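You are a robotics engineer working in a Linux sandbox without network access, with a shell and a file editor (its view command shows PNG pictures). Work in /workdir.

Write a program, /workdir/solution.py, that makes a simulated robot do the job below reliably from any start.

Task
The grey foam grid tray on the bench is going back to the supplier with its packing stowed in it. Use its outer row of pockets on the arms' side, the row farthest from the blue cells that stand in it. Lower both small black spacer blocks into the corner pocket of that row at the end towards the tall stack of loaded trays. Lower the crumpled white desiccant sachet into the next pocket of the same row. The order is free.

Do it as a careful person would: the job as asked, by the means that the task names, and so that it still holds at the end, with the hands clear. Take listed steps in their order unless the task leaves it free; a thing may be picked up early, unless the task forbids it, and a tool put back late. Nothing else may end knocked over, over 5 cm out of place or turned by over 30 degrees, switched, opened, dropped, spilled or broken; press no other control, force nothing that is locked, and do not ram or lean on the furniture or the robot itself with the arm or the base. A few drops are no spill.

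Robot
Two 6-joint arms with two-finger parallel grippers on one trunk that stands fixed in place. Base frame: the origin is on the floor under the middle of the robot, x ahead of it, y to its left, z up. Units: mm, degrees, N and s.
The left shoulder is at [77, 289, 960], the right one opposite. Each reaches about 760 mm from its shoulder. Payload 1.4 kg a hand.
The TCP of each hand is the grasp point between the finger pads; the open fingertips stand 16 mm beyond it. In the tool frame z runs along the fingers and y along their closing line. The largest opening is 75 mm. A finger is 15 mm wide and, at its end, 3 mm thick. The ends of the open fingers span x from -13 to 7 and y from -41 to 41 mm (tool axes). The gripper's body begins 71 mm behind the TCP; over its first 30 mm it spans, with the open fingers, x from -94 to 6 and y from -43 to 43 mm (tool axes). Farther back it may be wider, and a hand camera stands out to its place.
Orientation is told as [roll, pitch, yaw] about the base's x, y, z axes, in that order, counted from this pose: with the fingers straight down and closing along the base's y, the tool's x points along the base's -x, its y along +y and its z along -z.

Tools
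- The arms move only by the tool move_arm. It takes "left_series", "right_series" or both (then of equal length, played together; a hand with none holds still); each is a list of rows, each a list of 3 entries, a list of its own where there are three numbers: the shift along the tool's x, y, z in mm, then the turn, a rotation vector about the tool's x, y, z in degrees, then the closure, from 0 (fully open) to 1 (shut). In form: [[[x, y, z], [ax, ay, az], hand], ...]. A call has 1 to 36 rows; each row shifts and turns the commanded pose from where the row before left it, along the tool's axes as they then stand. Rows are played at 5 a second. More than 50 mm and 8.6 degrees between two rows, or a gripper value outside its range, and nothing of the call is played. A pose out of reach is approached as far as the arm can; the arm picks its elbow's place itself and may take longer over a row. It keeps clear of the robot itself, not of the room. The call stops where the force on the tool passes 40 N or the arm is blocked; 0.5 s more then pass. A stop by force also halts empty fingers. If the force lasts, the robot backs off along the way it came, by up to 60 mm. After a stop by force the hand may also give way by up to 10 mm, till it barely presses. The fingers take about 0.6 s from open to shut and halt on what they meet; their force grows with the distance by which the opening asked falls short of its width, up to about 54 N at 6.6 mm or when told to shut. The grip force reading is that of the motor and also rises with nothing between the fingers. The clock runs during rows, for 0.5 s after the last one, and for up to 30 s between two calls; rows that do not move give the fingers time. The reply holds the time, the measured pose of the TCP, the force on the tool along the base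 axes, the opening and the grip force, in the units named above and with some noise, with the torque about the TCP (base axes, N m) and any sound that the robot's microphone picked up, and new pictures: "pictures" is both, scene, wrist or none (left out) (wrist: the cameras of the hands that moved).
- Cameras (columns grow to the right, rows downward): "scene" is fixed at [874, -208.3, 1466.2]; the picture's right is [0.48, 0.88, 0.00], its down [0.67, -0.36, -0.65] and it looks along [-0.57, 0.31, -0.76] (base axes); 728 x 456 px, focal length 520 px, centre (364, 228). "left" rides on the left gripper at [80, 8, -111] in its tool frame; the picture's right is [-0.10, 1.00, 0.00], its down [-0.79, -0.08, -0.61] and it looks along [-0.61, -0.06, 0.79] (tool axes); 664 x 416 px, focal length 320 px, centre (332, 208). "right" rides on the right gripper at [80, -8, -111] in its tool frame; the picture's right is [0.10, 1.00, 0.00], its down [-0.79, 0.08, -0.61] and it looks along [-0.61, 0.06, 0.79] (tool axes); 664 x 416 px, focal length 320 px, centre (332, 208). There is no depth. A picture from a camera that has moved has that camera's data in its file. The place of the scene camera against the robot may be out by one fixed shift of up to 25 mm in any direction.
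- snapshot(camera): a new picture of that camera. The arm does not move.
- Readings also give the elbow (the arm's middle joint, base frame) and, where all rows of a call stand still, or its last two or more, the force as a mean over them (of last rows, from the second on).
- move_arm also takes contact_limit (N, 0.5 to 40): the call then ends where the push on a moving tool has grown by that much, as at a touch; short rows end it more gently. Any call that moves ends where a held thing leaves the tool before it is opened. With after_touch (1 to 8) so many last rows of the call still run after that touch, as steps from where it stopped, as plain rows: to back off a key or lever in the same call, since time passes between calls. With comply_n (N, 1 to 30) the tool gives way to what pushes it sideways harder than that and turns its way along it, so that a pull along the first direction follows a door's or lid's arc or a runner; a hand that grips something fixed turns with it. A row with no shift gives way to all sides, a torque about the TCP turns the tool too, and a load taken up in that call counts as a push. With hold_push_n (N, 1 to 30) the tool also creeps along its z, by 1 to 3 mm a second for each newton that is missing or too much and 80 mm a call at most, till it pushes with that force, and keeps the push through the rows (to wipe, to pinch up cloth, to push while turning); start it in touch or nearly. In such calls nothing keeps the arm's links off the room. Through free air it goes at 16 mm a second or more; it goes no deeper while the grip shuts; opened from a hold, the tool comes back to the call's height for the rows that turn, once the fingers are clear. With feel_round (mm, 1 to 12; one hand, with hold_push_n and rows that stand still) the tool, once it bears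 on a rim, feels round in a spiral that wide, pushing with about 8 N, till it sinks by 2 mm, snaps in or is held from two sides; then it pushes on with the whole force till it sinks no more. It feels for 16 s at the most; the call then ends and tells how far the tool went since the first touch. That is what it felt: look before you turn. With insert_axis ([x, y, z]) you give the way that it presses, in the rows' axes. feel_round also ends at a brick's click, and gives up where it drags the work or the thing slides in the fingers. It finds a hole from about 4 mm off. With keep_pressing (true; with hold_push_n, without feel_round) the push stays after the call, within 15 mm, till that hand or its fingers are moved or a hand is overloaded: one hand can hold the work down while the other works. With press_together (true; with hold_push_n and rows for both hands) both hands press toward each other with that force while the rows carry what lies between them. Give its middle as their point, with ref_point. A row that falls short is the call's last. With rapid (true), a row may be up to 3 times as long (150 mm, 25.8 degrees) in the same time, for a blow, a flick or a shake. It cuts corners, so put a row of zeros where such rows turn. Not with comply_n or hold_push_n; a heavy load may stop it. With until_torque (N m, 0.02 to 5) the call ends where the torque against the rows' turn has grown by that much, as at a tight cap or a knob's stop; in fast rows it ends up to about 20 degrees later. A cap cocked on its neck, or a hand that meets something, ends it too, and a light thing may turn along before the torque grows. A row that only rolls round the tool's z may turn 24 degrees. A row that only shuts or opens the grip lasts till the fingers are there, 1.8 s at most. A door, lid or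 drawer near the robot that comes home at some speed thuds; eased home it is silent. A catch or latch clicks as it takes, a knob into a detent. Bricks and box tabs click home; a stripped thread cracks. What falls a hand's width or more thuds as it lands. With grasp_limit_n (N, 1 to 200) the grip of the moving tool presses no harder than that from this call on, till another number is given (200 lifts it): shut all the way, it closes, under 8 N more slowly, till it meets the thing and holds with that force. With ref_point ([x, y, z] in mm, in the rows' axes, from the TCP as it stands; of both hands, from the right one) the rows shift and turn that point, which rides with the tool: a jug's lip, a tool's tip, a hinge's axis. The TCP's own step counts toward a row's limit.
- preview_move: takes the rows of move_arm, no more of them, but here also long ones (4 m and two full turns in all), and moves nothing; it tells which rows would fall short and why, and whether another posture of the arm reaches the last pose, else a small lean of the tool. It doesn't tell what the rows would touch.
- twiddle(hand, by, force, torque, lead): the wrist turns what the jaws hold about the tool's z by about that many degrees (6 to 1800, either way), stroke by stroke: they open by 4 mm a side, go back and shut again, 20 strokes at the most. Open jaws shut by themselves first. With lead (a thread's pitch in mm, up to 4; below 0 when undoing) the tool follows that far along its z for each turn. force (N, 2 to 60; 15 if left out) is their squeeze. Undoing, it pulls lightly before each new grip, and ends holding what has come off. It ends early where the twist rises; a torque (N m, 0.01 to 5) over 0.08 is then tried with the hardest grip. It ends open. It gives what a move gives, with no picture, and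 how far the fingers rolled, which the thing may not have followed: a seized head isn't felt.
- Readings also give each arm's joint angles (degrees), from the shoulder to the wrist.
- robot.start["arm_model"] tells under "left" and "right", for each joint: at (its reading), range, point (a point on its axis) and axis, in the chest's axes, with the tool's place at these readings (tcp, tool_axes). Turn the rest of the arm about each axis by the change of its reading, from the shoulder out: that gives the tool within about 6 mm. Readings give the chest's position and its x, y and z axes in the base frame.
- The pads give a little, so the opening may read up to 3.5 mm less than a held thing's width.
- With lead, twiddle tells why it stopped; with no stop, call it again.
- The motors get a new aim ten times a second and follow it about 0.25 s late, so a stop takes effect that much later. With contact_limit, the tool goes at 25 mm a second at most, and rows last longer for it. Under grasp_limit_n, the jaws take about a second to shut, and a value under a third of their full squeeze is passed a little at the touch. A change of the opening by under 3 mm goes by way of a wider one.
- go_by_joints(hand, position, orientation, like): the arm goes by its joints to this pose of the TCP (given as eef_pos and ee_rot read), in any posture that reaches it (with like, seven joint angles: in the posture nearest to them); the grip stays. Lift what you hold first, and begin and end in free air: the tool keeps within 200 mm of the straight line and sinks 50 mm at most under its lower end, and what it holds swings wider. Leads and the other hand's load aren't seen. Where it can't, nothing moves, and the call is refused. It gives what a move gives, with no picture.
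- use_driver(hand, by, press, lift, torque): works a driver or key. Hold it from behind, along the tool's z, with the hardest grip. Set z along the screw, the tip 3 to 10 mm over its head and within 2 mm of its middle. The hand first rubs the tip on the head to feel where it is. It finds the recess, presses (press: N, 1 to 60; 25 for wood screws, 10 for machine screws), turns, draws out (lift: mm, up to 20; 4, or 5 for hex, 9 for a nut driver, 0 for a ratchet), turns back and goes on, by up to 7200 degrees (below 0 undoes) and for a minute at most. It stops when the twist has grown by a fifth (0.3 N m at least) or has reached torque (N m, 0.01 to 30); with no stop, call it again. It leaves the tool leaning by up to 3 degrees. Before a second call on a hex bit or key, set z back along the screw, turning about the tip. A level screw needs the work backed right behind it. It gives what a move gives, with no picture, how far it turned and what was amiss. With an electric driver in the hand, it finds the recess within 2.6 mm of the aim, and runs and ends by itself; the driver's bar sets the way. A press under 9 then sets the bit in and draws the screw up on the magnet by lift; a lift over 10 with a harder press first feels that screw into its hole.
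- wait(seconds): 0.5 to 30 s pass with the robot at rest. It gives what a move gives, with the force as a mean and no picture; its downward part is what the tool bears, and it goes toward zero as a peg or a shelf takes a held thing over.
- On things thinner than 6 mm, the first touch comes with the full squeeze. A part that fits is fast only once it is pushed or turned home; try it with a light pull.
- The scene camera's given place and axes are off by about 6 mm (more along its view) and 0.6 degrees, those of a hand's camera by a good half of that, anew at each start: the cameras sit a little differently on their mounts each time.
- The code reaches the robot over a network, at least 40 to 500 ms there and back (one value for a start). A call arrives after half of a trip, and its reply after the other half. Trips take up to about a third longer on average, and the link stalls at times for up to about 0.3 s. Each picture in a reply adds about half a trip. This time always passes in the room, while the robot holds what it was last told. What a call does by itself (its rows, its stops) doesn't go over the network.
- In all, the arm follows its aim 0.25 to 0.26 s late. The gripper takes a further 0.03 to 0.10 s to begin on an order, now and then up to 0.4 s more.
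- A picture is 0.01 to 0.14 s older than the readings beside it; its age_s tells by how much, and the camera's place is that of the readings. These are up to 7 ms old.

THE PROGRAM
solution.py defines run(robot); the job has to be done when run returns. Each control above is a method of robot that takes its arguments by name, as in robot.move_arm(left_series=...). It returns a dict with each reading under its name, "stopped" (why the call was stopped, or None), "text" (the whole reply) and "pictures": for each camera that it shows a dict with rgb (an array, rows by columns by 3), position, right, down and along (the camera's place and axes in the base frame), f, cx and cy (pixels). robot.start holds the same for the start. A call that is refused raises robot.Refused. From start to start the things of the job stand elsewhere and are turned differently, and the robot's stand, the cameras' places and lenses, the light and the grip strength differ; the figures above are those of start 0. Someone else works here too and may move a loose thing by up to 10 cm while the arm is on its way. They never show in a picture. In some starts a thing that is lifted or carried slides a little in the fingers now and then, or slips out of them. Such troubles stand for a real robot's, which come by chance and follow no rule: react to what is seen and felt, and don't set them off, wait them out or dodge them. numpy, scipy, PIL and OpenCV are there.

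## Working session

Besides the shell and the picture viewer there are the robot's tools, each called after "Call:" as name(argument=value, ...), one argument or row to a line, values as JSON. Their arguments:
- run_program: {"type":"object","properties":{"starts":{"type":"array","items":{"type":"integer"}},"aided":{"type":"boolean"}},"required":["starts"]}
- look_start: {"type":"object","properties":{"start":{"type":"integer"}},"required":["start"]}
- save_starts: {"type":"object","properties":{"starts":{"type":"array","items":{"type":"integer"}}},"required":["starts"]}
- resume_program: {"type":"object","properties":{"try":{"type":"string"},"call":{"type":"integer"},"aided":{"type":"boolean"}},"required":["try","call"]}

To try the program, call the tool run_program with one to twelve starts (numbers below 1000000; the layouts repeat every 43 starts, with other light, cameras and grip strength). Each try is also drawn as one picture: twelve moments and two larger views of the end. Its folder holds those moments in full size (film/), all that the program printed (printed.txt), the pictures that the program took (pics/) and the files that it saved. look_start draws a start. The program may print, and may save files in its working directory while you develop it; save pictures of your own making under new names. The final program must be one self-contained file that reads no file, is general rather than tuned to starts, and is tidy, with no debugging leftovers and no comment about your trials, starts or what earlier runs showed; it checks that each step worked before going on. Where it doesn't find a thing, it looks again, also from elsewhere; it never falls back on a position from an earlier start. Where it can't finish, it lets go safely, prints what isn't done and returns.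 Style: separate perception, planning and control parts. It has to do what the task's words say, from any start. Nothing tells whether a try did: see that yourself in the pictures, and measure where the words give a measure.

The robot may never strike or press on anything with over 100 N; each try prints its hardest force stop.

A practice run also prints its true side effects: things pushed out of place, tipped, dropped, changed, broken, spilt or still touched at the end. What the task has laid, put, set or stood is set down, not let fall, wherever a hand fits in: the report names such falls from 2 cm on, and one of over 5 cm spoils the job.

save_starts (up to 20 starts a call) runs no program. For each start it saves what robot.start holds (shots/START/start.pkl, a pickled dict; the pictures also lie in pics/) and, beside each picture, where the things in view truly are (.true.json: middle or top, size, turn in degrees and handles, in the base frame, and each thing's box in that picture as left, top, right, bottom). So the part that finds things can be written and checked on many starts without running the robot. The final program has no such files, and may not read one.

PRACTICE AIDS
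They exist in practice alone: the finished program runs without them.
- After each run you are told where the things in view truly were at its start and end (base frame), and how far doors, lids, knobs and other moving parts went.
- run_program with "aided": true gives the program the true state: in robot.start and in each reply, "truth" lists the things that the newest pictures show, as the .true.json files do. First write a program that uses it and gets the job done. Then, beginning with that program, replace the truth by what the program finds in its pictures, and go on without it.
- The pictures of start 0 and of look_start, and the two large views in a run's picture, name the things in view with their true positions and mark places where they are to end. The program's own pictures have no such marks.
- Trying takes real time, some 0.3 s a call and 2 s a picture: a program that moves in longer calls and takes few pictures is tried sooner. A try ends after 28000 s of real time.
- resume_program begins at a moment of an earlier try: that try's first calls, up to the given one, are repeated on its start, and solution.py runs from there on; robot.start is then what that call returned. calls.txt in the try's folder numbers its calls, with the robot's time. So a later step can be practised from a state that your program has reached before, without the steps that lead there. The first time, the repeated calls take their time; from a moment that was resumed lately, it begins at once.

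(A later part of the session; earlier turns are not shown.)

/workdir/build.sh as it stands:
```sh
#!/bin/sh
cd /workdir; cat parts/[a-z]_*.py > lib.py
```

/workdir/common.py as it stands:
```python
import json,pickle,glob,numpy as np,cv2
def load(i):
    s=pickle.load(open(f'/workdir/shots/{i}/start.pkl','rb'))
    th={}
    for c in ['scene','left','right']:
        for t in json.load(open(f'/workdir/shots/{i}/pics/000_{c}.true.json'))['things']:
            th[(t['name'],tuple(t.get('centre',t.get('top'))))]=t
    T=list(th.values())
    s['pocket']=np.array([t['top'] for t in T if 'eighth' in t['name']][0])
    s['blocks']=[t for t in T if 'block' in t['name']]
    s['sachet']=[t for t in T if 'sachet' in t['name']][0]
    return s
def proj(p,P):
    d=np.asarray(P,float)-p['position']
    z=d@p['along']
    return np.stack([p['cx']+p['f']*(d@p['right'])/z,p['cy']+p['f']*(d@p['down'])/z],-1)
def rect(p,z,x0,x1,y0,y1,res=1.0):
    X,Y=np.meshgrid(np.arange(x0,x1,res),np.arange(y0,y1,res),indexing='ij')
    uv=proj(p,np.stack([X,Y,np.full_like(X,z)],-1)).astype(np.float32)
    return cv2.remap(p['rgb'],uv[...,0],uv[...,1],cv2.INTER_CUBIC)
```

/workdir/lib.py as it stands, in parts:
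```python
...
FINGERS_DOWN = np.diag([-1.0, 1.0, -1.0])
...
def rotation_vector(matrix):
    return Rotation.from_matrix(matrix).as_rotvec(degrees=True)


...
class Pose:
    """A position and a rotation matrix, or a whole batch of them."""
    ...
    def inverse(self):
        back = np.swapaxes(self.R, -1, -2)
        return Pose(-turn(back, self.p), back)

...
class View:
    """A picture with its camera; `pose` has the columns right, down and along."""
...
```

View /workdir/start0/pics/000_scene.png

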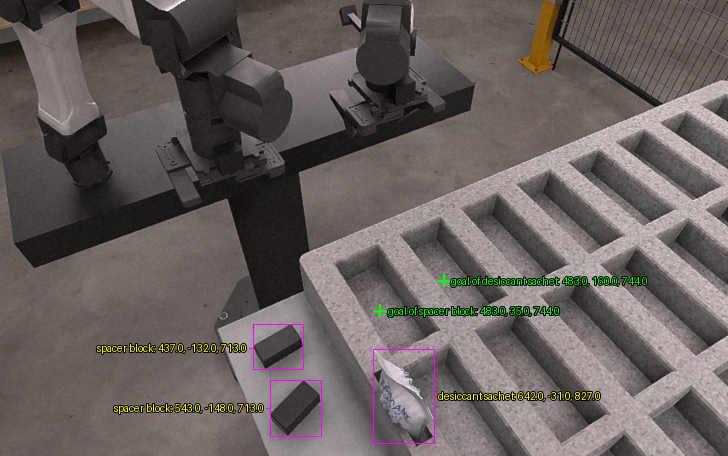

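```bash
cd /workdir; cat feas.txt; cat sheet.py; ls runs/006_start0 runs/006_start0/pics
```

```text
0 [483.  35.]
   block [437.0, -132.0] 96.0 [-0. 28. 22. -0.  1. -5.  0. -0.  1.] [ 0.  67.  10.5  9.7  5. ]
   block [543.0, -148.0] 110.0 [ -1.  26.  20.  -0.   0. -10.   0.  -1.  -0.] [ 0.  22.2  9.  60.7  4.3]
   sachet right [ -0. 851.  48.  -0.  -0.  -7.   0.   0.   1.] [ 0.  19.4 37.5 11.8  5.3]
   sachet left [  1. 851.  56.  -0.  -0. -22.   0.  -0.   0.] [ 0.  12.2 28.8 90.3  5.9]
1 [604. -37.]
   block [625.0, -170.0] 17.0 [-22.  28.  37.  -3.   1.  -7.  -4.   0.   0.] [ 3.  55.2  5.8  7.6  4.2]
   block [717.0, -183.0] -36.0 [-3. 24. 43. 29. 10.  1. -8. 10. -5.] [24.7  5.5  3.  57.7  4. ]
   sachet right [-13. 850.  65.   2.   1.  -9.  -1.  -1.  -2.] [ 1.  10.9  5.2 38.9  4.2]
   sachet left [-45. 868.  85. -25.  -5.   3.   1.   5.   8.] [130.6  -4.2   3.7  26.3   7.3]
2 [516.  13.]
   block [523.0, -108.0] -5.0 [  9.  26.  18.  10.  15. -12.   9.   1.   0.] [14.2 54.6  2.4 12.3  5.1]
   block [628.0, -123.0] -11.0 [ 4. 27. 25.  8. 10. -9.  2.  4. -1.] [ 3.5  8.3  5.1 62.5  4.1]
   sachet right [  1. 849.  51.   0.  -0. -18.  -0.  -1.   0.] [ 0.  12.1 36.8 21.2  5.1]
   sachet left [ -7. 852.  65.  -3.  -1. -19.  -2.   3.   1.] [ 0.7  8.   9.7 83.4  8.9]
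3 [578.  13.]
   block [452.0, -130.0] -35.0 [-25.  24.  47.   4.   5.  -9. -12.   3.  -3.] [ 6.7 70.6  5.7  7.1  5.1]
   block [601.0, -128.0] -40.0 [ 7. 27. 16.  9.  9. -4.  6. -4.  2.] [3.9 5.9 5.1 8.4 5. ]
   sachet right [ -7. 853.  65.   1.   0. -20.   3.  -0.   4.] [ 0.7  7.5  9.4 40.4  9.1]
   sachet left [-18. 856.  78. -18.   7. -19.   2.  -1.  -2.] [ 8.2  6.   5.1 21.2 10.2]
4 [433. 114.]
   block [342.0, -137.0] -32.0 [ -0.  28.  26.  -1.  -0. -12.   2.  -1.   1.] [ 0.2 81.2 10.9 11.1  3.8]
   block [501.0, -64.0] -42.0 [ 0. 30. 18. -0.  0.  1.  1.  0.  0.] [ 0.  44.   6.5 28.   5.1]
   sachet right [ -4. 849.  64.   1.   0. -20.   1.  -0.   3.] [ 0.3 58.6  6.6  8.1  5.1]
   sachet left [  1. 850.  47.  -0.  -0.  16.   0.   0.  -0.] [ 0.  65.  37.  96.9  5.2]
5 [592.  13.]
   block [556.0, -132.0] 39.0 [-23.  27.  41.   2.  -0. -10.  -7.  -4.   8.] [ 5.3 64.  10.4  6.6  3.6]
   block [649.0, -140.0] 0.0 [-3. 29. 30.  1.  1. -8. -2.  1.  2.] [ 0.3  8.2 11.3 32.8  3.9]
   sachet right [-11. 857.  69.   4.  -0. -15.   2.   1.   4.] [ 1.8 10.3  4.9 40.5  6.3]
   sachet left [-23. 851.  84. -19.   7. -13.  -1.   3.   1.] [ 9.2  6.3  5.5 16.2  4.1]
6 [533. 174.]
   block [435.0, -110.0] 22.0 [-32.  32.  35.   5.   1. -12.  24.  -4.   8.] [100.5  79.4  14.4   7.1  -4.3]
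   block [594.0, -54.0] -62.0 [ 14.  26.  33.  13.   9. -11.  16.   3.   1.] [11.5  5.4  4.6  8.   3.1]
   sachet right [-32. 853.  71.  15.   3. -18.   7.  18.   8.] [16.1 11.7  4.9  5.7  7.9]
   sachet left [  1. 850.  52.   0.  -0. -20.  -0.   0.   0.] [ 0.  23.  36.8 87.7  5.4]
7 [508.  13.]
   block [354.0, -141.0] 9.0 [-2. 29. 23.  0.  1. -7.  0.  1.  0.] [ 0.1 83.1 11.1  7.1  5.1]
   block [572.0, -132.0] 21.0 [ 1. 28. 26. -0.  0. -9. -0.  0.  0.] [ 0.1 52.7  5.2 63.4  4.4]
   sachet right [  1. 850.  51.  -0.   0.  -8.  -1.   0.   0.] [ 0.  19.  37.4 20.7  5.3]
   sachet left [ -3. 850.  64.  -1.  -3. -22.   2.   1.   2.] [ 0.3  8.9  8.7 70.2  6.9]
8 [483. 217.]
   block [409.0, -6.0] -9.0 [-31.  34.  30. -13.   2. -12.  24.  -2.  12.] [139.   67.5  16.1   3.3  -4.9]
   block [606.0, 12.0] 8.0 [10. 27. 39.  0.  2.  3. 15. 12. -4.] [7.5 7.3 9.9 6.2 3.6]
   sachet right [-38. 868.  77.  11. -10. -21.   6.  18.  14.] [22.8 18.3  7.   5.3 19.4]
   sachet left [  0. 850.  41.   0.  -0.  -9.   0.   0.  -0.] [ 0.  40.9 36.2 92.7  5. ]
9 [584.  13.]
   block [480.0, -133.0] -36.0 [-0. 28. 21.  1.  8. -6. 16. -2.  7.] [ 7.8 66.8  5.2  8.5  2.9]
   block [560.0, -127.0] 75.0 [-3. 29. 23.  2. -2. -2.  2.  1. -2.] [ 0.3 39.7  6.1 14.5  4.8]
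   sachet right [-12. 853.  66.   3.   0. -21.  -0.  -2.  -2.] [ 1.1 10.2  8.5 19.7  8.3]
   sachet left [-19. 851.  82. -18.   8. -17.  -2.  -4.   2.] [ 8.5  6.2  5.3 22.4  5.6]
10 [483.  64.]
   block [437.0, -77.0] 136.0 [-15.  30.  22.  -1.  -1.  -1.   1.  -3.   4.] [1.4 6.  5.8 7.8 4.6]
   block [546.0, -123.0] 78.0 [ 0. 27. 21. -0.  0. -4.  0. -0. -0.] [ 0.  39.1  9.7 43.9  4.4]
   sachet right [  1. 850.  60.  -0.   1. -22.   1.   1.  -1.] [ 0.1 43.6 18.8 20.3  5.4]
   sachet left [ -1. 851.  53.  -1.   0. -16.   0.   0.  -1.] [ 0.  19.6 36.7 92.1  5.5]
11 [606.  63.]
   block [438.0, -73.0] 21.0 [-31.  26.  54.  -5.  -0. -12. -14.  -2.  12.] [24.8 57.4  5.7  5.7  0.6]
   block [647.0, -80.0] -7.0 [  2.  26.  36.   7.   3.   0.   4. -10.   6.] [ 4.3  7.3  4.8 16.1  3.4]
   sachet right [-15. 845.  81.  15.  -7. -20.   1.   4.   0.] [6.  8.3 4.8 9.5 3.8]
   sachet left [-17. 852.  81. -19.   6. -22.   1.  -2.   5.] [ 8.4  9.5  4.8 14.8  8.9]
12 [483. 159.]
   block [407.0, -67.0] 65.0 [-32.  26.  48.   5.  -0.  -0. -11.  -5.  12.] [10.5 74.7 10.2  6.9  3.6]
   block [544.0, -29.0] 97.0 [ 5. 29. 29. -4. -0. -5.  5.  2.  1.] [ 0.9 10.  12.1  6.9  4.4]
   sachet right [ -9. 853.  67.   2.   3. -22.   6.  11.   9.] [ 4.3 14.   5.7  5.9  7.9]
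   sachet left [  1. 850.  39.  -0.  -0. -12.   0.   0.  -0.] [ 0.  13.9 35.8 92.7  5. ]
13 [618.  13.]
   block [515.0, -133.0] 137.0 [-29.  31.  22. -17.   2.  -9.  14.  -7.  11.] [23.2 13.9  7.2  6.1  2.3]
   block [705.0, -128.0] -29.0 [  8.  24.  47.  28.   7.  -2. -15.   2.  -0.] [19.2  5.5  4.8  6.3  3.6]
   sachet right [-12. 848.  77.  15.  -6. -22.   0.  -0.  -2.] [ 5.2  8.5  4.9 23.3  6.5]
   sachet left [-45. 855.  85. -21.   4. -10.  -2.   3.  -2.] [17.   5.8  5.5 19.9 17.8]
14 [483. 136.]
   block [483.0, -91.0] -4.0 [-19.  25.  44.  -2.  -0. -11. -10.  -4.   8.] [ 5.3 69.   9.7  6.2  3.9]
   block [502.0, 6.0] 19.0 [-8. 26. 36.  2.  7. -5. -6. -0.  1.] [ 2.  59.7  5.  18.9  4. ]
   sachet right [-10. 854.  67.   1.   0. -21.   4.   7.   3.] [ 2.  26.3  6.3  6.3  9.9]
   sachet left [  0. 850.  44.  -0.   0.  -2.  -0.  -0.  -0.] [ 0.  22.2 36.4 91.9  5. ]
15 [483. 135.]
   block [417.0, -76.0] 32.0 [-13.  26.  45.   0.  -3. -11. -11.  -4.   8.] [ 5.8 74.8  8.5  5.7  3.1]
   block [590.0, -3.0] 6.0 [-2. 28. 30.  2.  4. -6. -3. -3.  2.] [0.7 8.2 7.1 9.  4.7]
   sachet right [ -8. 853.  64.  -1.   2. -22.   6.   7.   4.] [ 2.2 17.5 12.3  6.3 10.4]
   sachet left [  1. 851.  42.  -0.   0.  -9.  -1.  -1.  -0.] [ 0.  14.7 37.1 92.8  5.3]
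16 [533.  76.]
   block [521.0, -119.0] 31.0 [-19.  27.  40.   4.  -0.  -9.  -7.  -5.   6.] [ 4.4 68.  10.9  7.6  3.4]
   block [635.0, -103.0] 109.0 [  2.  25.  44. -25.  -8.  -5. -12.  -4.   1.] [15.2  6.4  4.6 33.2  4.1]
   sachet right [ -6. 855.  66.  -0.   4. -19.   2.   1.  -1.] [ 0.8 20.9  8.   6.7  6.2]
   sachet left [ -6. 851.  62.   0.  -1. -15.  -0.  -1.   2.] [ 0.3 16.1 15.5 81.6  3.9]
17 [433. 121.]
   block [372.0, -131.0] -26.0 [-8. 29. 27.  3. -0. -4.  1. -3.  1.] [ 0.7 79.4 11.5  6.1  4.1]
   block [474.0, -155.0] -29.0 [ -1.  30.  19.   0.   0. -11.   0.  -0.  -0.] [ 0.  65.1 12.5 26.1  5.3]
   sachet right [ -4. 851.  64.   1.  -2. -20.   1.   4.   1.] [ 0.4 57.2 10.   7.2  5.9]
   sachet left [ -0. 850.  39.   0.  -1. -20.   0.  -0.  -0.] [  0.   42.   36.  102.4   5. ]
18 [483. 123.]
   block [423.0, -82.0] 106.0 [-16.  30.  19.   1.  -0.  -6.  12.  -2.   7.] [ 4.9 65.7 12.7  7.   3.6]
   block [499.0, -84.0] 82.0 [-0. 27. 22. -0.  0. -5.  2.  0.  0.] [ 0.1 55.6 10.   8.5  4.7]
   sachet right [ -8. 852.  66.  -2.  -2. -19.   3.   4.   4.] [ 1.2 24.8  5.1  6.3  8.1]
   sachet left [ -0. 850.  49.  -0.  -0. -17.   0.  -0.   0.] [ 0.  37.6 37.3 94.4  5.2]
19 [483. 162.]
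   block [443.0, -132.0] 95.0 [-31.  26.  46.   5.  -0. -11. -10.  -4.  10.] [10.4 35.7 10.9  5.7  3.3]
   block [584.0, -69.0] -42.0 [ 5. 28. 31.  4.  2. -0.  7.  0.  0.] [ 1.6  5.7 10.5  6.1  3.7]
   sachet right [-14. 855.  68.  -4.   2. -20.   7.  11.   7.] [ 5.1  7.2  4.9  6.2 10.3]
   sachet left [  1. 849.  41.  -0.   0. -18.  -0.   0.  -0.] [ 0.  23.  35.9 94.2  4.9]
20 [564. -37.]
   block [525.0, -168.0] 11.0 [-7. 26. 34. -0.  7. -5. -5.  1.  1.] [ 1.6 67.1  5.8 11.6  4. ]
   block [690.0, -169.0] -27.0 [ 12.  25.  40.  29.   9. -12. -11.  -5.  -1.] [22.   5.8  3.6 59.6  3.6]
   sachet right [ -4. 849.  56.   0.  -0. -15.   0.   1.  -1.] [ 0.1 10.3 26.8 48.5  5.2]
   sachet left [-29. 844.  84. -19.   6.  -9.  -2.  -3.  -0.] [11.2  7.6  5.  13.1  6.2]
21 [433. 125.]
   block [333.0, -103.0] -16.0 [-1. 29. 24. -2. -2. -6.  4. -2.  4.] [ 0.7 79.9 10.5  7.6  4.2]
   block [411.0, -103.0] 78.0 [-0. 26. 19.  0.  0. -5.  0. -1. -0.] [ 0.  70.1  8.7 21.7  4.3]
   sachet right [ -7. 855.  67.   2.  -1. -22.   2.   2.   2.] [ 0.7 58.7  5.4  9.5  9.8]
   sachet left [ -0. 850.  39.   0.  -1. -20.   0.  -0.  -0.] [  0.   43.9  36.  102.5   5. ]
22 [532.  13.]
   block [471.0, -123.0] 89.0 [ -5.  28.  26.  -0.  -1. -11.   2.   7.  -3.] [ 1.3 64.   8.7  6.3  4. ]
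   block [566.0, -127.0] -45.0 [ 2. 29. 10.  4.  4. -9.  3.  1. -2.] [ 0.9 10.4  4.7 16.2  4.2]
   sachet right [ -1. 850.  62.   1.  -0. -20.  -0.  -0.  -0.] [ 0.  35.3 13.4 42.2  4.3]
   sachet left [-17. 849.  65.  -6.  -4.  -5.  -0.  -1.  -3.] [ 2.4 11.5  5.4 73.6  4.2]
23 [533. 100.]
   block [451.0, -191.0] 4.0 [-30.  26.  43.   1.  -0.  -4.  -9.  -5.  10.] [ 8.3 77.9  9.8  7.7  3.6]
   block [554.0, -90.0] 22.0 [-3. 29. 25.  1.  0. -3.  2.  1.  2.] [ 0.2 52.7 11.9  8.8  4.1]
   sachet right [ -9. 858.  68.   0.  -1. -16.   2.   4.   5.] [1.7 9.1 7.5 6.3 4.4]
   sachet left [ -6. 849.  54.  -1.  -1. -10.  -1.   1.   0.] [ 0.2  6.5 30.9 85.6  5.3]
24 [453.  63.]
   block [416.0, -83.0] 107.0 [-1. 29. 22. -1. -1. -7.  0.  0. -0.] [ 0.  66.9  7.1 12.9  5.4]
   block [558.0, -80.0] 6.0 [-0. 27. 20. -0.  1. -8.  0.  0.  1.] [ 0.  28.6  5.5 60.2  4.6]
   sachet right [ -0. 849.  64.  -0.  -0. -21.  -1.   0.   0.] [ 0.  61.   8.8 37.7  4.3]
   sachet left [  0. 850.  46.   0.  -0.  14.   0.  -0.  -0.] [ 0.  17.9 36.2 91.9  5.1]
25 [433. 239.]
   block [368.0, -57.0] 34.0 [-3. 34. 17.  8.  0. -6. 25. 15. 12.] [102.2  74.1  16.7  -0.8  -1.2]
   block [463.0, -41.0] 36.0 [ 13.  28.  35.   2.   0. -10.  14.  12.  -0.] [ 7.4 65.5 11.2  7.2  3.4]
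   sachet right [-45. 867.  75.  11. -15. -22.   8.  18.  15.] [27.6 27.8 14.   5.7 16. ]
   sachet left [  1. 850.  53.   0.   0. -13.  -0.  -0.  -0.] [ 0.  77.4 35.3 96.7  5.3]
26 [592. -37.]
   block [447.0, -178.0] 58.0 [-12.  29.  25.   2.  -0.  -4.   7.   3.  -1.] [ 1.8 74.  11.5  5.7  4.5]
   block [573.0, -181.0] -29.0 [  3.  26.  14.  -1.   4. -12.   2.   1.   1.] [ 0.4 26.8  5.2 10.2  4.9]
   sachet right [ -7. 849.  63.   2.   0. -18.  -1.  -1.  -1.] [ 0.3  9.5  9.2 45.8  5.9]
   sachet left [-45. 854.  85. -25.  -4.   5.  -1.   3.  -1.] [21.8  4.7  4.5 21.6  6.2]
27 [604. -37.]
   block [559.0, -168.0] 9.0 [-19.  24.  42.   2.   5. -11. -10.  -3.   4.] [ 4.5 65.1  5.2  7.4  3.9]
   block [675.0, -172.0] -2.0 [  0.  26.  35.   8.   7. -12.  -6.   1.   0.] [ 2.8  7.7  5.7 49.3  3.8]
   sachet right [-13. 850.  65.   2.   1.  -9.  -1.  -1.  -2.] [ 1.  10.9  5.2 38.9  4.2]
   sachet left [-45. 868.  85. -25.  -5.   3.   1.   5.   8.] [130.6  -4.2   3.7  26.3   7.3]
28 [531.  63.]
   block [479.0, -67.0] -12.0 [ -5.  27.  16.  14.  12. -12.  14.  -5.   8.] [11.7 60.9  4.   6.6  3.7]
   block [588.0, -90.0] 0.0 [-1. 27. 23. -0. -0. -0. -1.  1. -0.] [ 0.  14.   9.3 10.5  4.6]
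   sachet right [ -6. 848.  64.  -2.   2. -16.   1.   1.   0.] [ 0.4 19.1  6.2 12.1  4.6]
   sachet left [ -5. 853.  61.  -1.  -1. -19.  -2.  -1.   1.] [ 0.3  8.4 19.6 85.9  9.1]
29 [433. 108.]
   block [333.0, -36.0] 36.0 [ -3.  28.  29.   1.   1. -12.  -1.   3.  -1.] [ 0.3 79.3  5.4 15.1  4.4]
   block [489.0, -97.0] -1.0 [ 1. 28. 19. -0. -0.  1. -0. -0. -0.] [ 0.  59.8 10.8 31.3  5.4]
   sachet right [ -3. 849.  60.  -0.   2. -21.   2.   2.   1.] [ 0.2 58.8 15.6  8.9  6. ]
   sachet left [ -0. 850.  52.  -0.   0.  -9.   0.   1.   0.] [ 0.  66.9 36.7 96.9  5.2]
30 [550.  13.]
   block [410.0, -112.0] 9.0 [-18.  27.  36.  -0.  -0. -11.  -4.  -4.   2.] [ 2.3 78.8  5.3 21.4  4.1]
   block [578.0, -131.0] -36.0 [ 5. 27. 13.  4.  5. -1.  3. -0.  2.] [ 1.1 10.8  5.7 14.3  4. ]
   sachet right [ -1. 850.  60.   1.   2. -20.  -2.  -0.   2.] [ 0.2 13.5 18.7 27.4  6.1]
   sachet left [-26. 852.  66.  -3.  -8.   4.  -3.  -1.   3.] [ 4.6  6.4  5.9 79.4  3.9]
31 [533. 144.]
   block [416.0, -101.0] 91.0 [-32.  25.  55.  -9.  -2.  -4. -16.   6.  12.] [36.1 62.7  3.8  4.3  0. ]
   block [602.0, -109.0] -13.0 [ 5. 29. 31. -0. -1. -2.  8.  2.  2.] [ 1.8 24.8 11.6  8.7  3.6]
   sachet right [-21. 860.  70.   6.   1. -22.   5.   8.  11.] [ 7.   6.5  4.8  7.  13.3]
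   sachet left [ -1. 850.  56.   1.   1. -17.   0.   1.   0.] [ 0.  25.4 27.4 86.7  5.9]
32 [483.  37.]
   block [478.0, -175.0] -31.0 [ 0. 27. 22. -0.  0. -6. -0. -0.  1.] [ 0.  66.2 10.1  7.3  4.2]
   block [624.0, -119.0] 75.0 [-1. 27. 33. -4. -3.  1. -4.  0.  1.] [ 0.9  8.   8.9 64.1  3.8]
   sachet right [  1. 850.  52.  -1.  -1. -20.  -0.   1.   1.] [ 0.  30.5 37.2 27.2  5.2]
   sachet left [ -0. 850.  53.  -1.  -0.  -7.  -1.  -1.   1.] [ 0.   6.2 34.4 89.2  4.2]
33 [533.  51.]
   block [433.0, -135.0] -10.0 [ 0. 29. 27.  2.  0. -3.  6. -3.  5.] [ 1.7 74.1 12.3  6.8  3.7]
   block [527.0, -91.0] 115.0 [-2. 29. 27. -0.  0.  4.  0. -0. -0.] [ 0.1 15.2  5.1 31.5  4.9]
   sachet right [ -3. 851.  65.   1.   0. -21.  -2.   1.   1.] [ 0.1 26.3  7.  18.8  5.8]
   sachet left [-11. 850.  61.  -1.  -2.  -8.  -1.   1.  -0.] [ 0.7  7.1 16.9 83.6  3.7]
34 [553.  13.]
   block [467.0, -134.0] -32.0 [  6.  26.  25.   7.   7. -12.   9.   5.  -1.] [ 3.5 68.9  5.7  8.1  4.6]
   block [599.0, -127.0] -23.0 [ 7. 28. 19.  3.  8. -1.  1.  1.  2.] [ 1.6 10.8  4.7 21.8  4.4]
   sachet right [ -3. 853.  62.   1.   2. -22.   0.   1.  -0.] [ 0.2 20.  15.4 36.4  8.3]
   sachet left [-24. 855.  68.  -8.  -2. -10.  -1.  -1.   2.] [ 4.   5.9  5.3 74.  11.6]
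35 [433. 101.]
   block [401.0, -84.0] 68.0 [ 0. 29. 24.  1.  0. -6.  1. -0.  0.] [ 0.  73.1 11.6  6.7  5.3]
   block [596.0, -60.0] 1.0 [ 2. 28. 27.  0.  0. -6. -1.  0.  0.] [ 0.1 11.2 10.8 58.8  4. ]
   sachet right [ -1. 849.  63.  -0.   0. -21.  -0.  -0.   1.] [ 0.1 59.7 11.1  8.9  5.3]
   sachet left [  1. 850.  36.  -0.  -0. -14.  -0.  -0.   0.] [ 0.  21.5 35.4 99.2  5. ]
36 [483. 140.]
   block [520.0, -113.0] 111.0 [ -9.  30.  21.  -6.  -0. -11.  14.  -4.   9.] [ 6.3 41.6 12.7  7.   3.6]
   block [603.0, -87.0] 98.0 [-0. 26. 32. -8. -7. -9. -4.  4. -1.] [2.6 6.6 5.5 6.5 3.7]
   sachet right [-10. 853.  65.  -2.  -1. -21.   6.   8.   5.] [ 2.6 14.   8.3  8.5 10.3]
   sachet left [ -1. 850.  47.   0.   0.  11.   0.  -0.   0.] [ 0.  36.3 37.2 90.6  5.2]
37 [433. 104.]
   block [404.0, -42.0] 139.0 [-2. 28. 27. -2. -1. -3.  0.  1. -0.] [ 0.2 11.8  6.1 10.3  4.1]
   block [509.0, -43.0] 111.0 [-1. 27. 23.  0.  0.  0. -0.  1.  0.] [ 0.  20.8  5.5 46.6  4.6]
   sachet right [ -1. 851.  63.   0.  -0. -20.   0.   1.   2.] [ 0.1 59.3 11.3 12.5  4.5]
   sachet left [  1. 850.  38.  -0.   0. -17.  -0.  -0.  -0.] [  0.   27.7  36.  100.5   5. ]
38 [533. 140.]
   block [454.0, -123.0] 100.0 [-31.  25.  55.  -6.   2. -10. -15.   9.   8.] [27.5 50.4  3.7  5.7  0.7]
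   block [623.0, -32.0] 49.0 [-15.  25.  46.  -1.   3.   3. -11.  -1.   3.] [ 4.  45.6  8.6  7.7  4.4]
   sachet right [-19. 862.  70.   4.   4. -21.   4.  11.   6.] [ 6.4  8.5  5.5  7.  15.2]
   sachet left [ -0. 849.  54.   1.   1. -21.  -0.   1.  -1.] [ 0.  16.2 31.6 87.4  4.9]
39 [533. 146.]
   block [415.0, -4.0] 88.0 [-32.  28.  55.  21.  -0.  -8. -15.   4.  11.] [39.1 54.8  6.6  5.2  1.6]
   block [640.0, -69.0] -17.0 [-11.  25.  46.  -0.   3.  -1. -11.  -1.   4.] [ 4.5 32.6  8.3  5.4  3.3]
   sachet right [-20. 858.  71.  10.  -6. -22.   7.  10.   6.] [ 7.9  6.5  5.2  5.7 15.3]
   sachet left [  0. 850.  51.  -0.  -1. -21.   0.  -0.  -1.] [ 0.  11.2 37.5 87.8  5.3]
40 [533. 144.]
   block [491.0, 5.0] 66.0 [-32.  26.  55.   2.   2.  -5. -14.  10.   7.] [37.1 61.7  4.   4.1  0. ]
   block [619.0, -25.0] 67.0 [-10.  27.  39.  -1.  -4.  -6.  -7.  -3.   7.] [ 4.3 15.7  9.2  7.6  3. ]
   sachet right [-21. 860.  70.   6.   1. -22.   5.   8.  11.] [ 7.   6.5  4.8  7.  13.3]
   sachet left [ -1. 850.  56.   1.   1. -17.   0.   1.   0.] [ 0.  25.4 27.4 86.7  5.9]
41 [483. 174.]
   block [404.0, 43.0] 23.0 [-31.  25.  54.  18.  -0. -12. -18.   4.  11.] [20.9 67.3  4.8  8.4  2.6]
   block [440.0, -66.0] 101.0 [ 2. 28. 29.  0. -3. -1.  9.  1.  2.] [ 1.8 64.4 10.1  6.2  3.5]
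   sachet right [-20. 862.  71.  -0.   3. -21.   6.  11.   9.] [ 7.4 16.7  4.7  5.7 15.3]
   sachet left [  1. 849.  45.  -0.   0.  14.   0.   0.  -0.] [ 0.  43.7 36.2 90.   5. ]
42 [483. 105.]
   block [454.0, -113.0] 69.0 [ 2. 29. 24. -0. -2. -8.  8. -5.  6.] [ 2.3 68.2 10.9  6.4  3.8]
   block [612.0, -66.0] -32.0 [-3. 27. 36.  3.  3. -7. -5. -1.  0.] [ 1.   7.5  8.5 42.8  3.9]
   sachet right [ -5. 854.  66.   0.  -1. -21.   3.   4.   3.] [ 0.8 37.6  8.2 17.5  7. ]
   sachet left [  0. 851.  43.  -0.  -0.   4.   0.   0.  -0.] [ 0.   7.8 37.  90.4  5.1]
import pickle,sys,numpy as np,cv2
cam=sys.argv[1]; ids=[int(a) for a in sys.argv[3:]]
ims=[]
for i in ids:
    s=pickle.load(open(f'shots/{i}/start.pkl','rb'))
    im=s['pictures'][cam]['rgb'][:,:,::-1].copy()
    cv2.putText(im,str(i),(5,25),0,0.9,(0,255,255),2); ims.append(im)
while len(ims)%3: ims.append(ims[0]*0)
cv2.imwrite(sys.argv[2],np.vstack([np.hstack(ims[i:i+3]) for i in range(0,len(ims),3)]))
runs/006_start0:
calls.txt
film
film.png
log.pkl
pics
printed.txt
solution.py

runs/006_start0/pics:
000_left.json
000_left.png
000_right.json
000_right.png
000_scene.json
000_scene.png
002_right.json
002_right.png
006_left.json
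006_left.png
008_left.json
008_left.png
011_left.json
011_left.png
014_left.json
014_left.png
016_left.json
016_left.png
020_right.json
020_right.png
022_right.json
022_right.png
023_right.json
023_right.png
024_right.json
024_right.png
026_right.json
026_right.png
027_right.json
027_right.png
029_right.json
029_right.png
031_right.json
031_right.png
032_right.json
032_right.png
033_right.json
033_right.png
035_right.json
035_right.png
```

```bash
cd /workdir; cat > sh2.py <<'EOF'
import sys,cv2,numpy as np,glob
out=sys.argv[1]; fs=sys.argv[2:]
ims=[]
for f in fs:
    im=cv2.imread(f); im=cv2.resize(im,(664,416)); cv2.putText(im,f.split('/')[-1][:-4],(5,22),0,0.7,(0,255,255),2); ims.append(im)
while len(ims)%3: ims.append(ims[0]*0)
cv2.imwrite(out,np.vstack([np.hstack(ims[i:i+3]) for i in range(0,len(ims),3)]))
EOF
python sh2.py v/a.png runs/006_start0/pics/0[23]*_right.png runs/006_start0/pics/002_right.png; cat runs/006_start0/printed.txt | head -60
```

```text
left to [ 300.  330. 1030.] err [ 0.   0.6 -0.5] [ 0.8  0.6 -0. ] F [1.2, -0.2, -1.3] op 75.0 0.0 
right to [ 330. -130. 1000.] err [-1.4 -0.4  1.8] [ 0.9 -0.8  0. ] F [-5.1, -2.2, -3.7] op 75.0 0.1 
left to [ 360.   90. 1040.] err [-2.8  3.6  0.3] [0.6 0.2 0.5] F [-4.9, 0.8, -2.9] op 75.0 0.2 
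right to [ 340. -130. 1020.] err [ 7.1  3.5 -0.9] [ 1.9 -2.8 -0.1] F [-4.5, -1.9, -3.6] op 75.0 0.1 
right to [ 340. -130. 1020.] err [ 7.1  3.6 -0.7] [ 2.  -2.8 -0.1] F [-2.1, -1.1, -2.0] op 0.0 36.9 
right to [ 340. -130. 1020.] err [ 7.7  5.3 -4.7] [ 1.7 -1.7 -0.3] F [2.8, 1.2, 0.4] op 75.0 0.0 
right to [ 340. -130. 1020.] err [ 1.3  1.  -1.9] [0.6 0.  0.2] F [4.6, 1.2, 0.7] op 75.0 0.0 
right to [ 340. -130. 1020.] err [ 1.1  0.3 -1.9] [ 0.7 -0.1  0.2] F [0.6, 0.4, 0.0] op 0.0 36.1 
left to [ 300.  330. 1030.] err [-0.7 -2.2  1.2] [-0.  -0.3 -0.7] F [-6.0, -0.8, -4.4] op 75.0 0.2 
right to [ 330. -130. 1000.] err [-2.1 -2.3  1.5] [ 0.6 -0.2 -0.7] F [-2.3, -1.2, -0.8] op 75.0 0.0 
right to [380. -65. 980.] err [11.8 10.2  4.1] [ 3.6 -3.5 -0.9] F [-3.3, -2.8, -3.1] op 75.0 0.2 
right to [ 420. -115.  900.] err [1.2 1.5 2.9] [ 0.8 -0.5 -0. ] F [1.9, 2.4, 2.1] op 75.0 0.0 
right to [ 380. -115. 1000.] err [ 1.5  2.  -2.1] [1.  0.  0.3] F [7.1, 3.8, 2.7] op 75.0 0.1 
right to [483.  35. 900.] err [-1.2  0.1  7.1] [ 0.8 -0.1 -0. ] F [-7.4, -8.9, -2.4] op 75.0 0.1 
right to [483.  35. 860.] err [ 2.4  2.2 14.4] [ 1.3 -0.6 -0.2] F [2.5, 2.5, 2.8] op 75.0 0.1 
right to [433.  35. 850.] err [ 1.9 -0.3  9. ] [ 0.7 -1.  -0.3] F [-7.7, -8.0, -0.6] op 75.0 0.1 
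right to [433.  -5. 930.] err [-3.1  1.5 -0.7] [ 0.6  0.6 -0.1] F [3.2, 2.8, 1.9] op 75.0 0.0 
right to [533. -31. 930.] err [ 0.6  5.  13. ] [ 1.5 -0.7  0.1] F [3.4, 3.5, 1.9] op 75.0 0.0 
right to [593. -31. 915.] err [-2.8  3.5  6.8] [ 1.  -0.   0.1] F [-1.9, -1.2, 1.6] op 75.0 0.0 
right to [ 433. -135.  900.] err [ 0.5  3.9 -1.4] [ 0.6 -0.4 -0.1] F [-2.5, -0.1, -1.8] op 75.0 0.1 
right to [ 433. -155.  850.] err [3.4 5.5 5.8] [ 1.6 -1.3  0.3] F [-1.3, 0.9, 1.3] op 75.0 0.0 
right to [ 433. -155.  850.] err [-1.3  1.8 -0.6] [ 0.7 -0.3 -0.4] F [-6.1, -2.0, -0.3] op 75.0 0.1 
```

View /workdir/v/a.png

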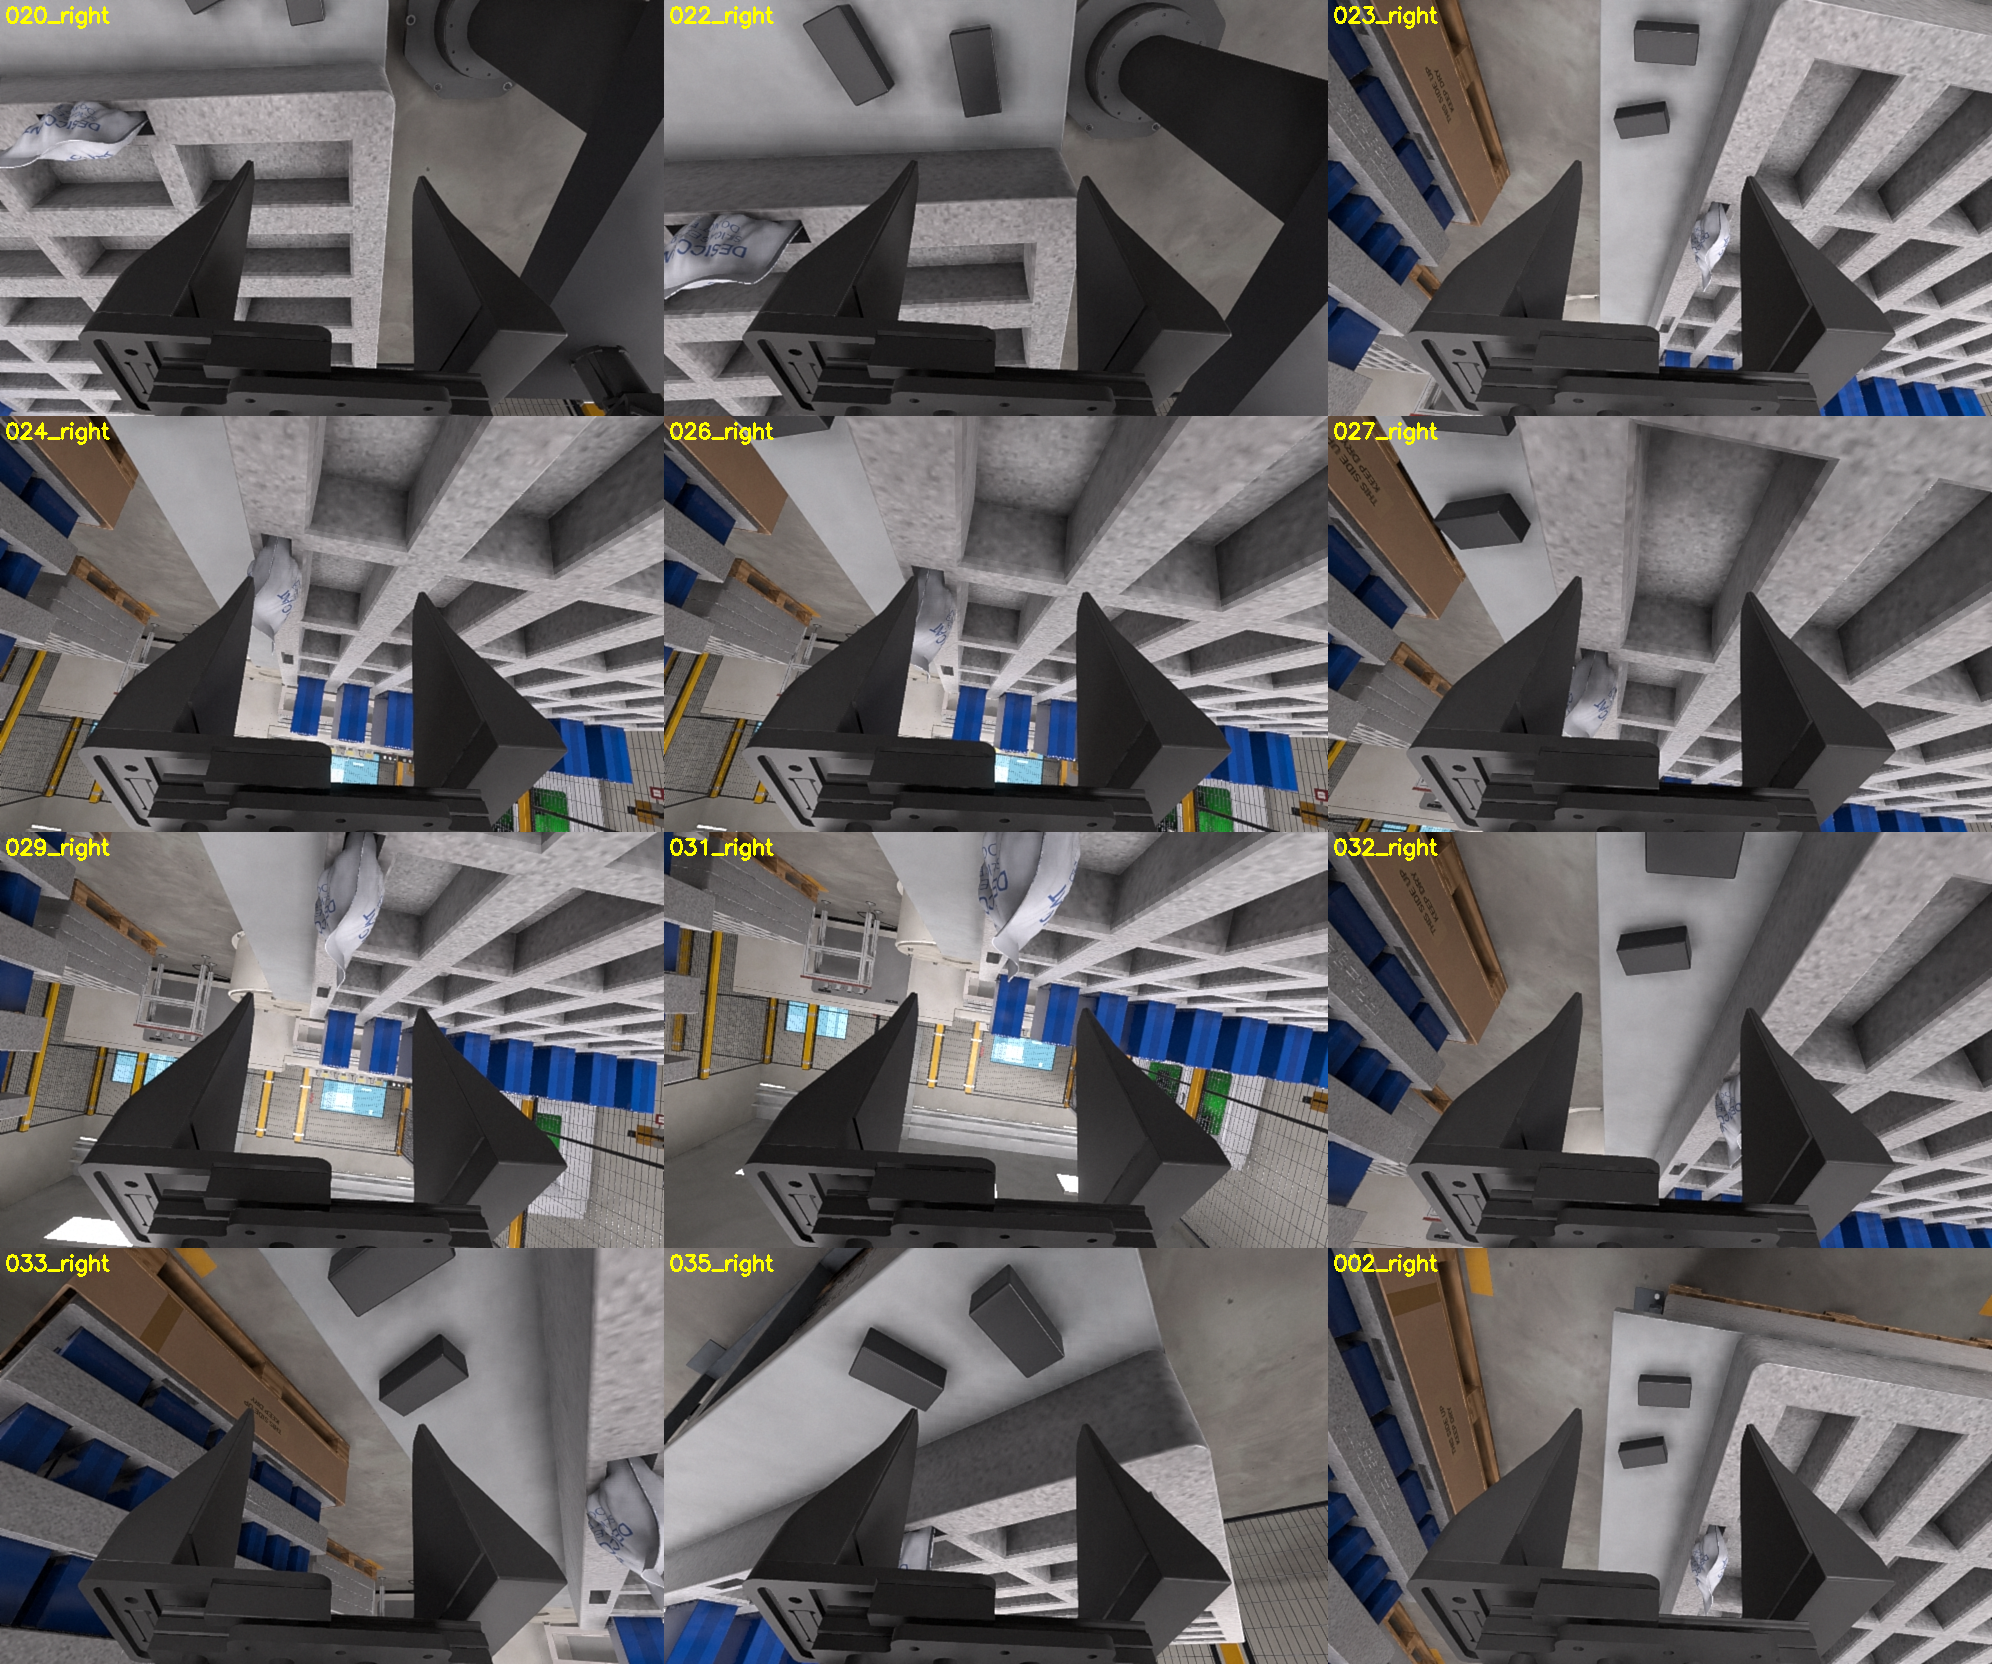

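```bash
cd /workdir; ./build.sh; cat > t_fing.py <<'EOF'
from lib import *
from common import load
np.set_printoptions(suppress=True,linewidth=200,precision=2)
def toolpose(r,h): return Pose(r[h+'_eef_pos'],Rotation.from_euler('xyz',r[h+'_ee_rot'],degrees=True).as_matrix()@FINGERS_DOWN)
S=[load(i) for i in range(46)]
for h in ('right','left'):
    M=[toolpose(s,h).inverse()@View(s['pictures'][h]).stated for s in S]
    print(h,np.mean([m.p for m in M],0),np.std([m.p for m in M],0)); print(Rotation.from_matrix([m.R for m in M]).mean().as_matrix().round(4), np.std([rotation_vector(m.R@M[0].R.T) for m in M],0), set(round(s['pictures'][h]['f'],1) for s in S))
ims=[]
for h in ('right','left'):
    A=np.median([s['pictures'][h]['rgb'].mean(2) for s in S],0)
    ims.append(cv2.resize(np.clip(A*2,0,255).astype(np.uint8)[120:,40:630],None,fx=2,fy=2,interpolation=cv2.INTER_CUBIC))
cv2.imwrite('v/a.png',np.vstack(ims))
EOF
python t_fing.py
```

```text
right [  80.4    -7.87 -111.52] [0.27 0.18 0.31]
[[ 0.1  -0.79 -0.61]
 [ 1.    0.08  0.06]
 [ 0.   -0.61  0.79]] [0.06 0.06 0.05] {320.5}
left [  80.44    7.9  -111.16] [0.29 0.23 0.18]
[[-0.1  -0.79 -0.61]
 [ 1.   -0.08 -0.06]
 [ 0.   -0.61  0.79]] [0.06 0.05 0.06] {320.5}
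```

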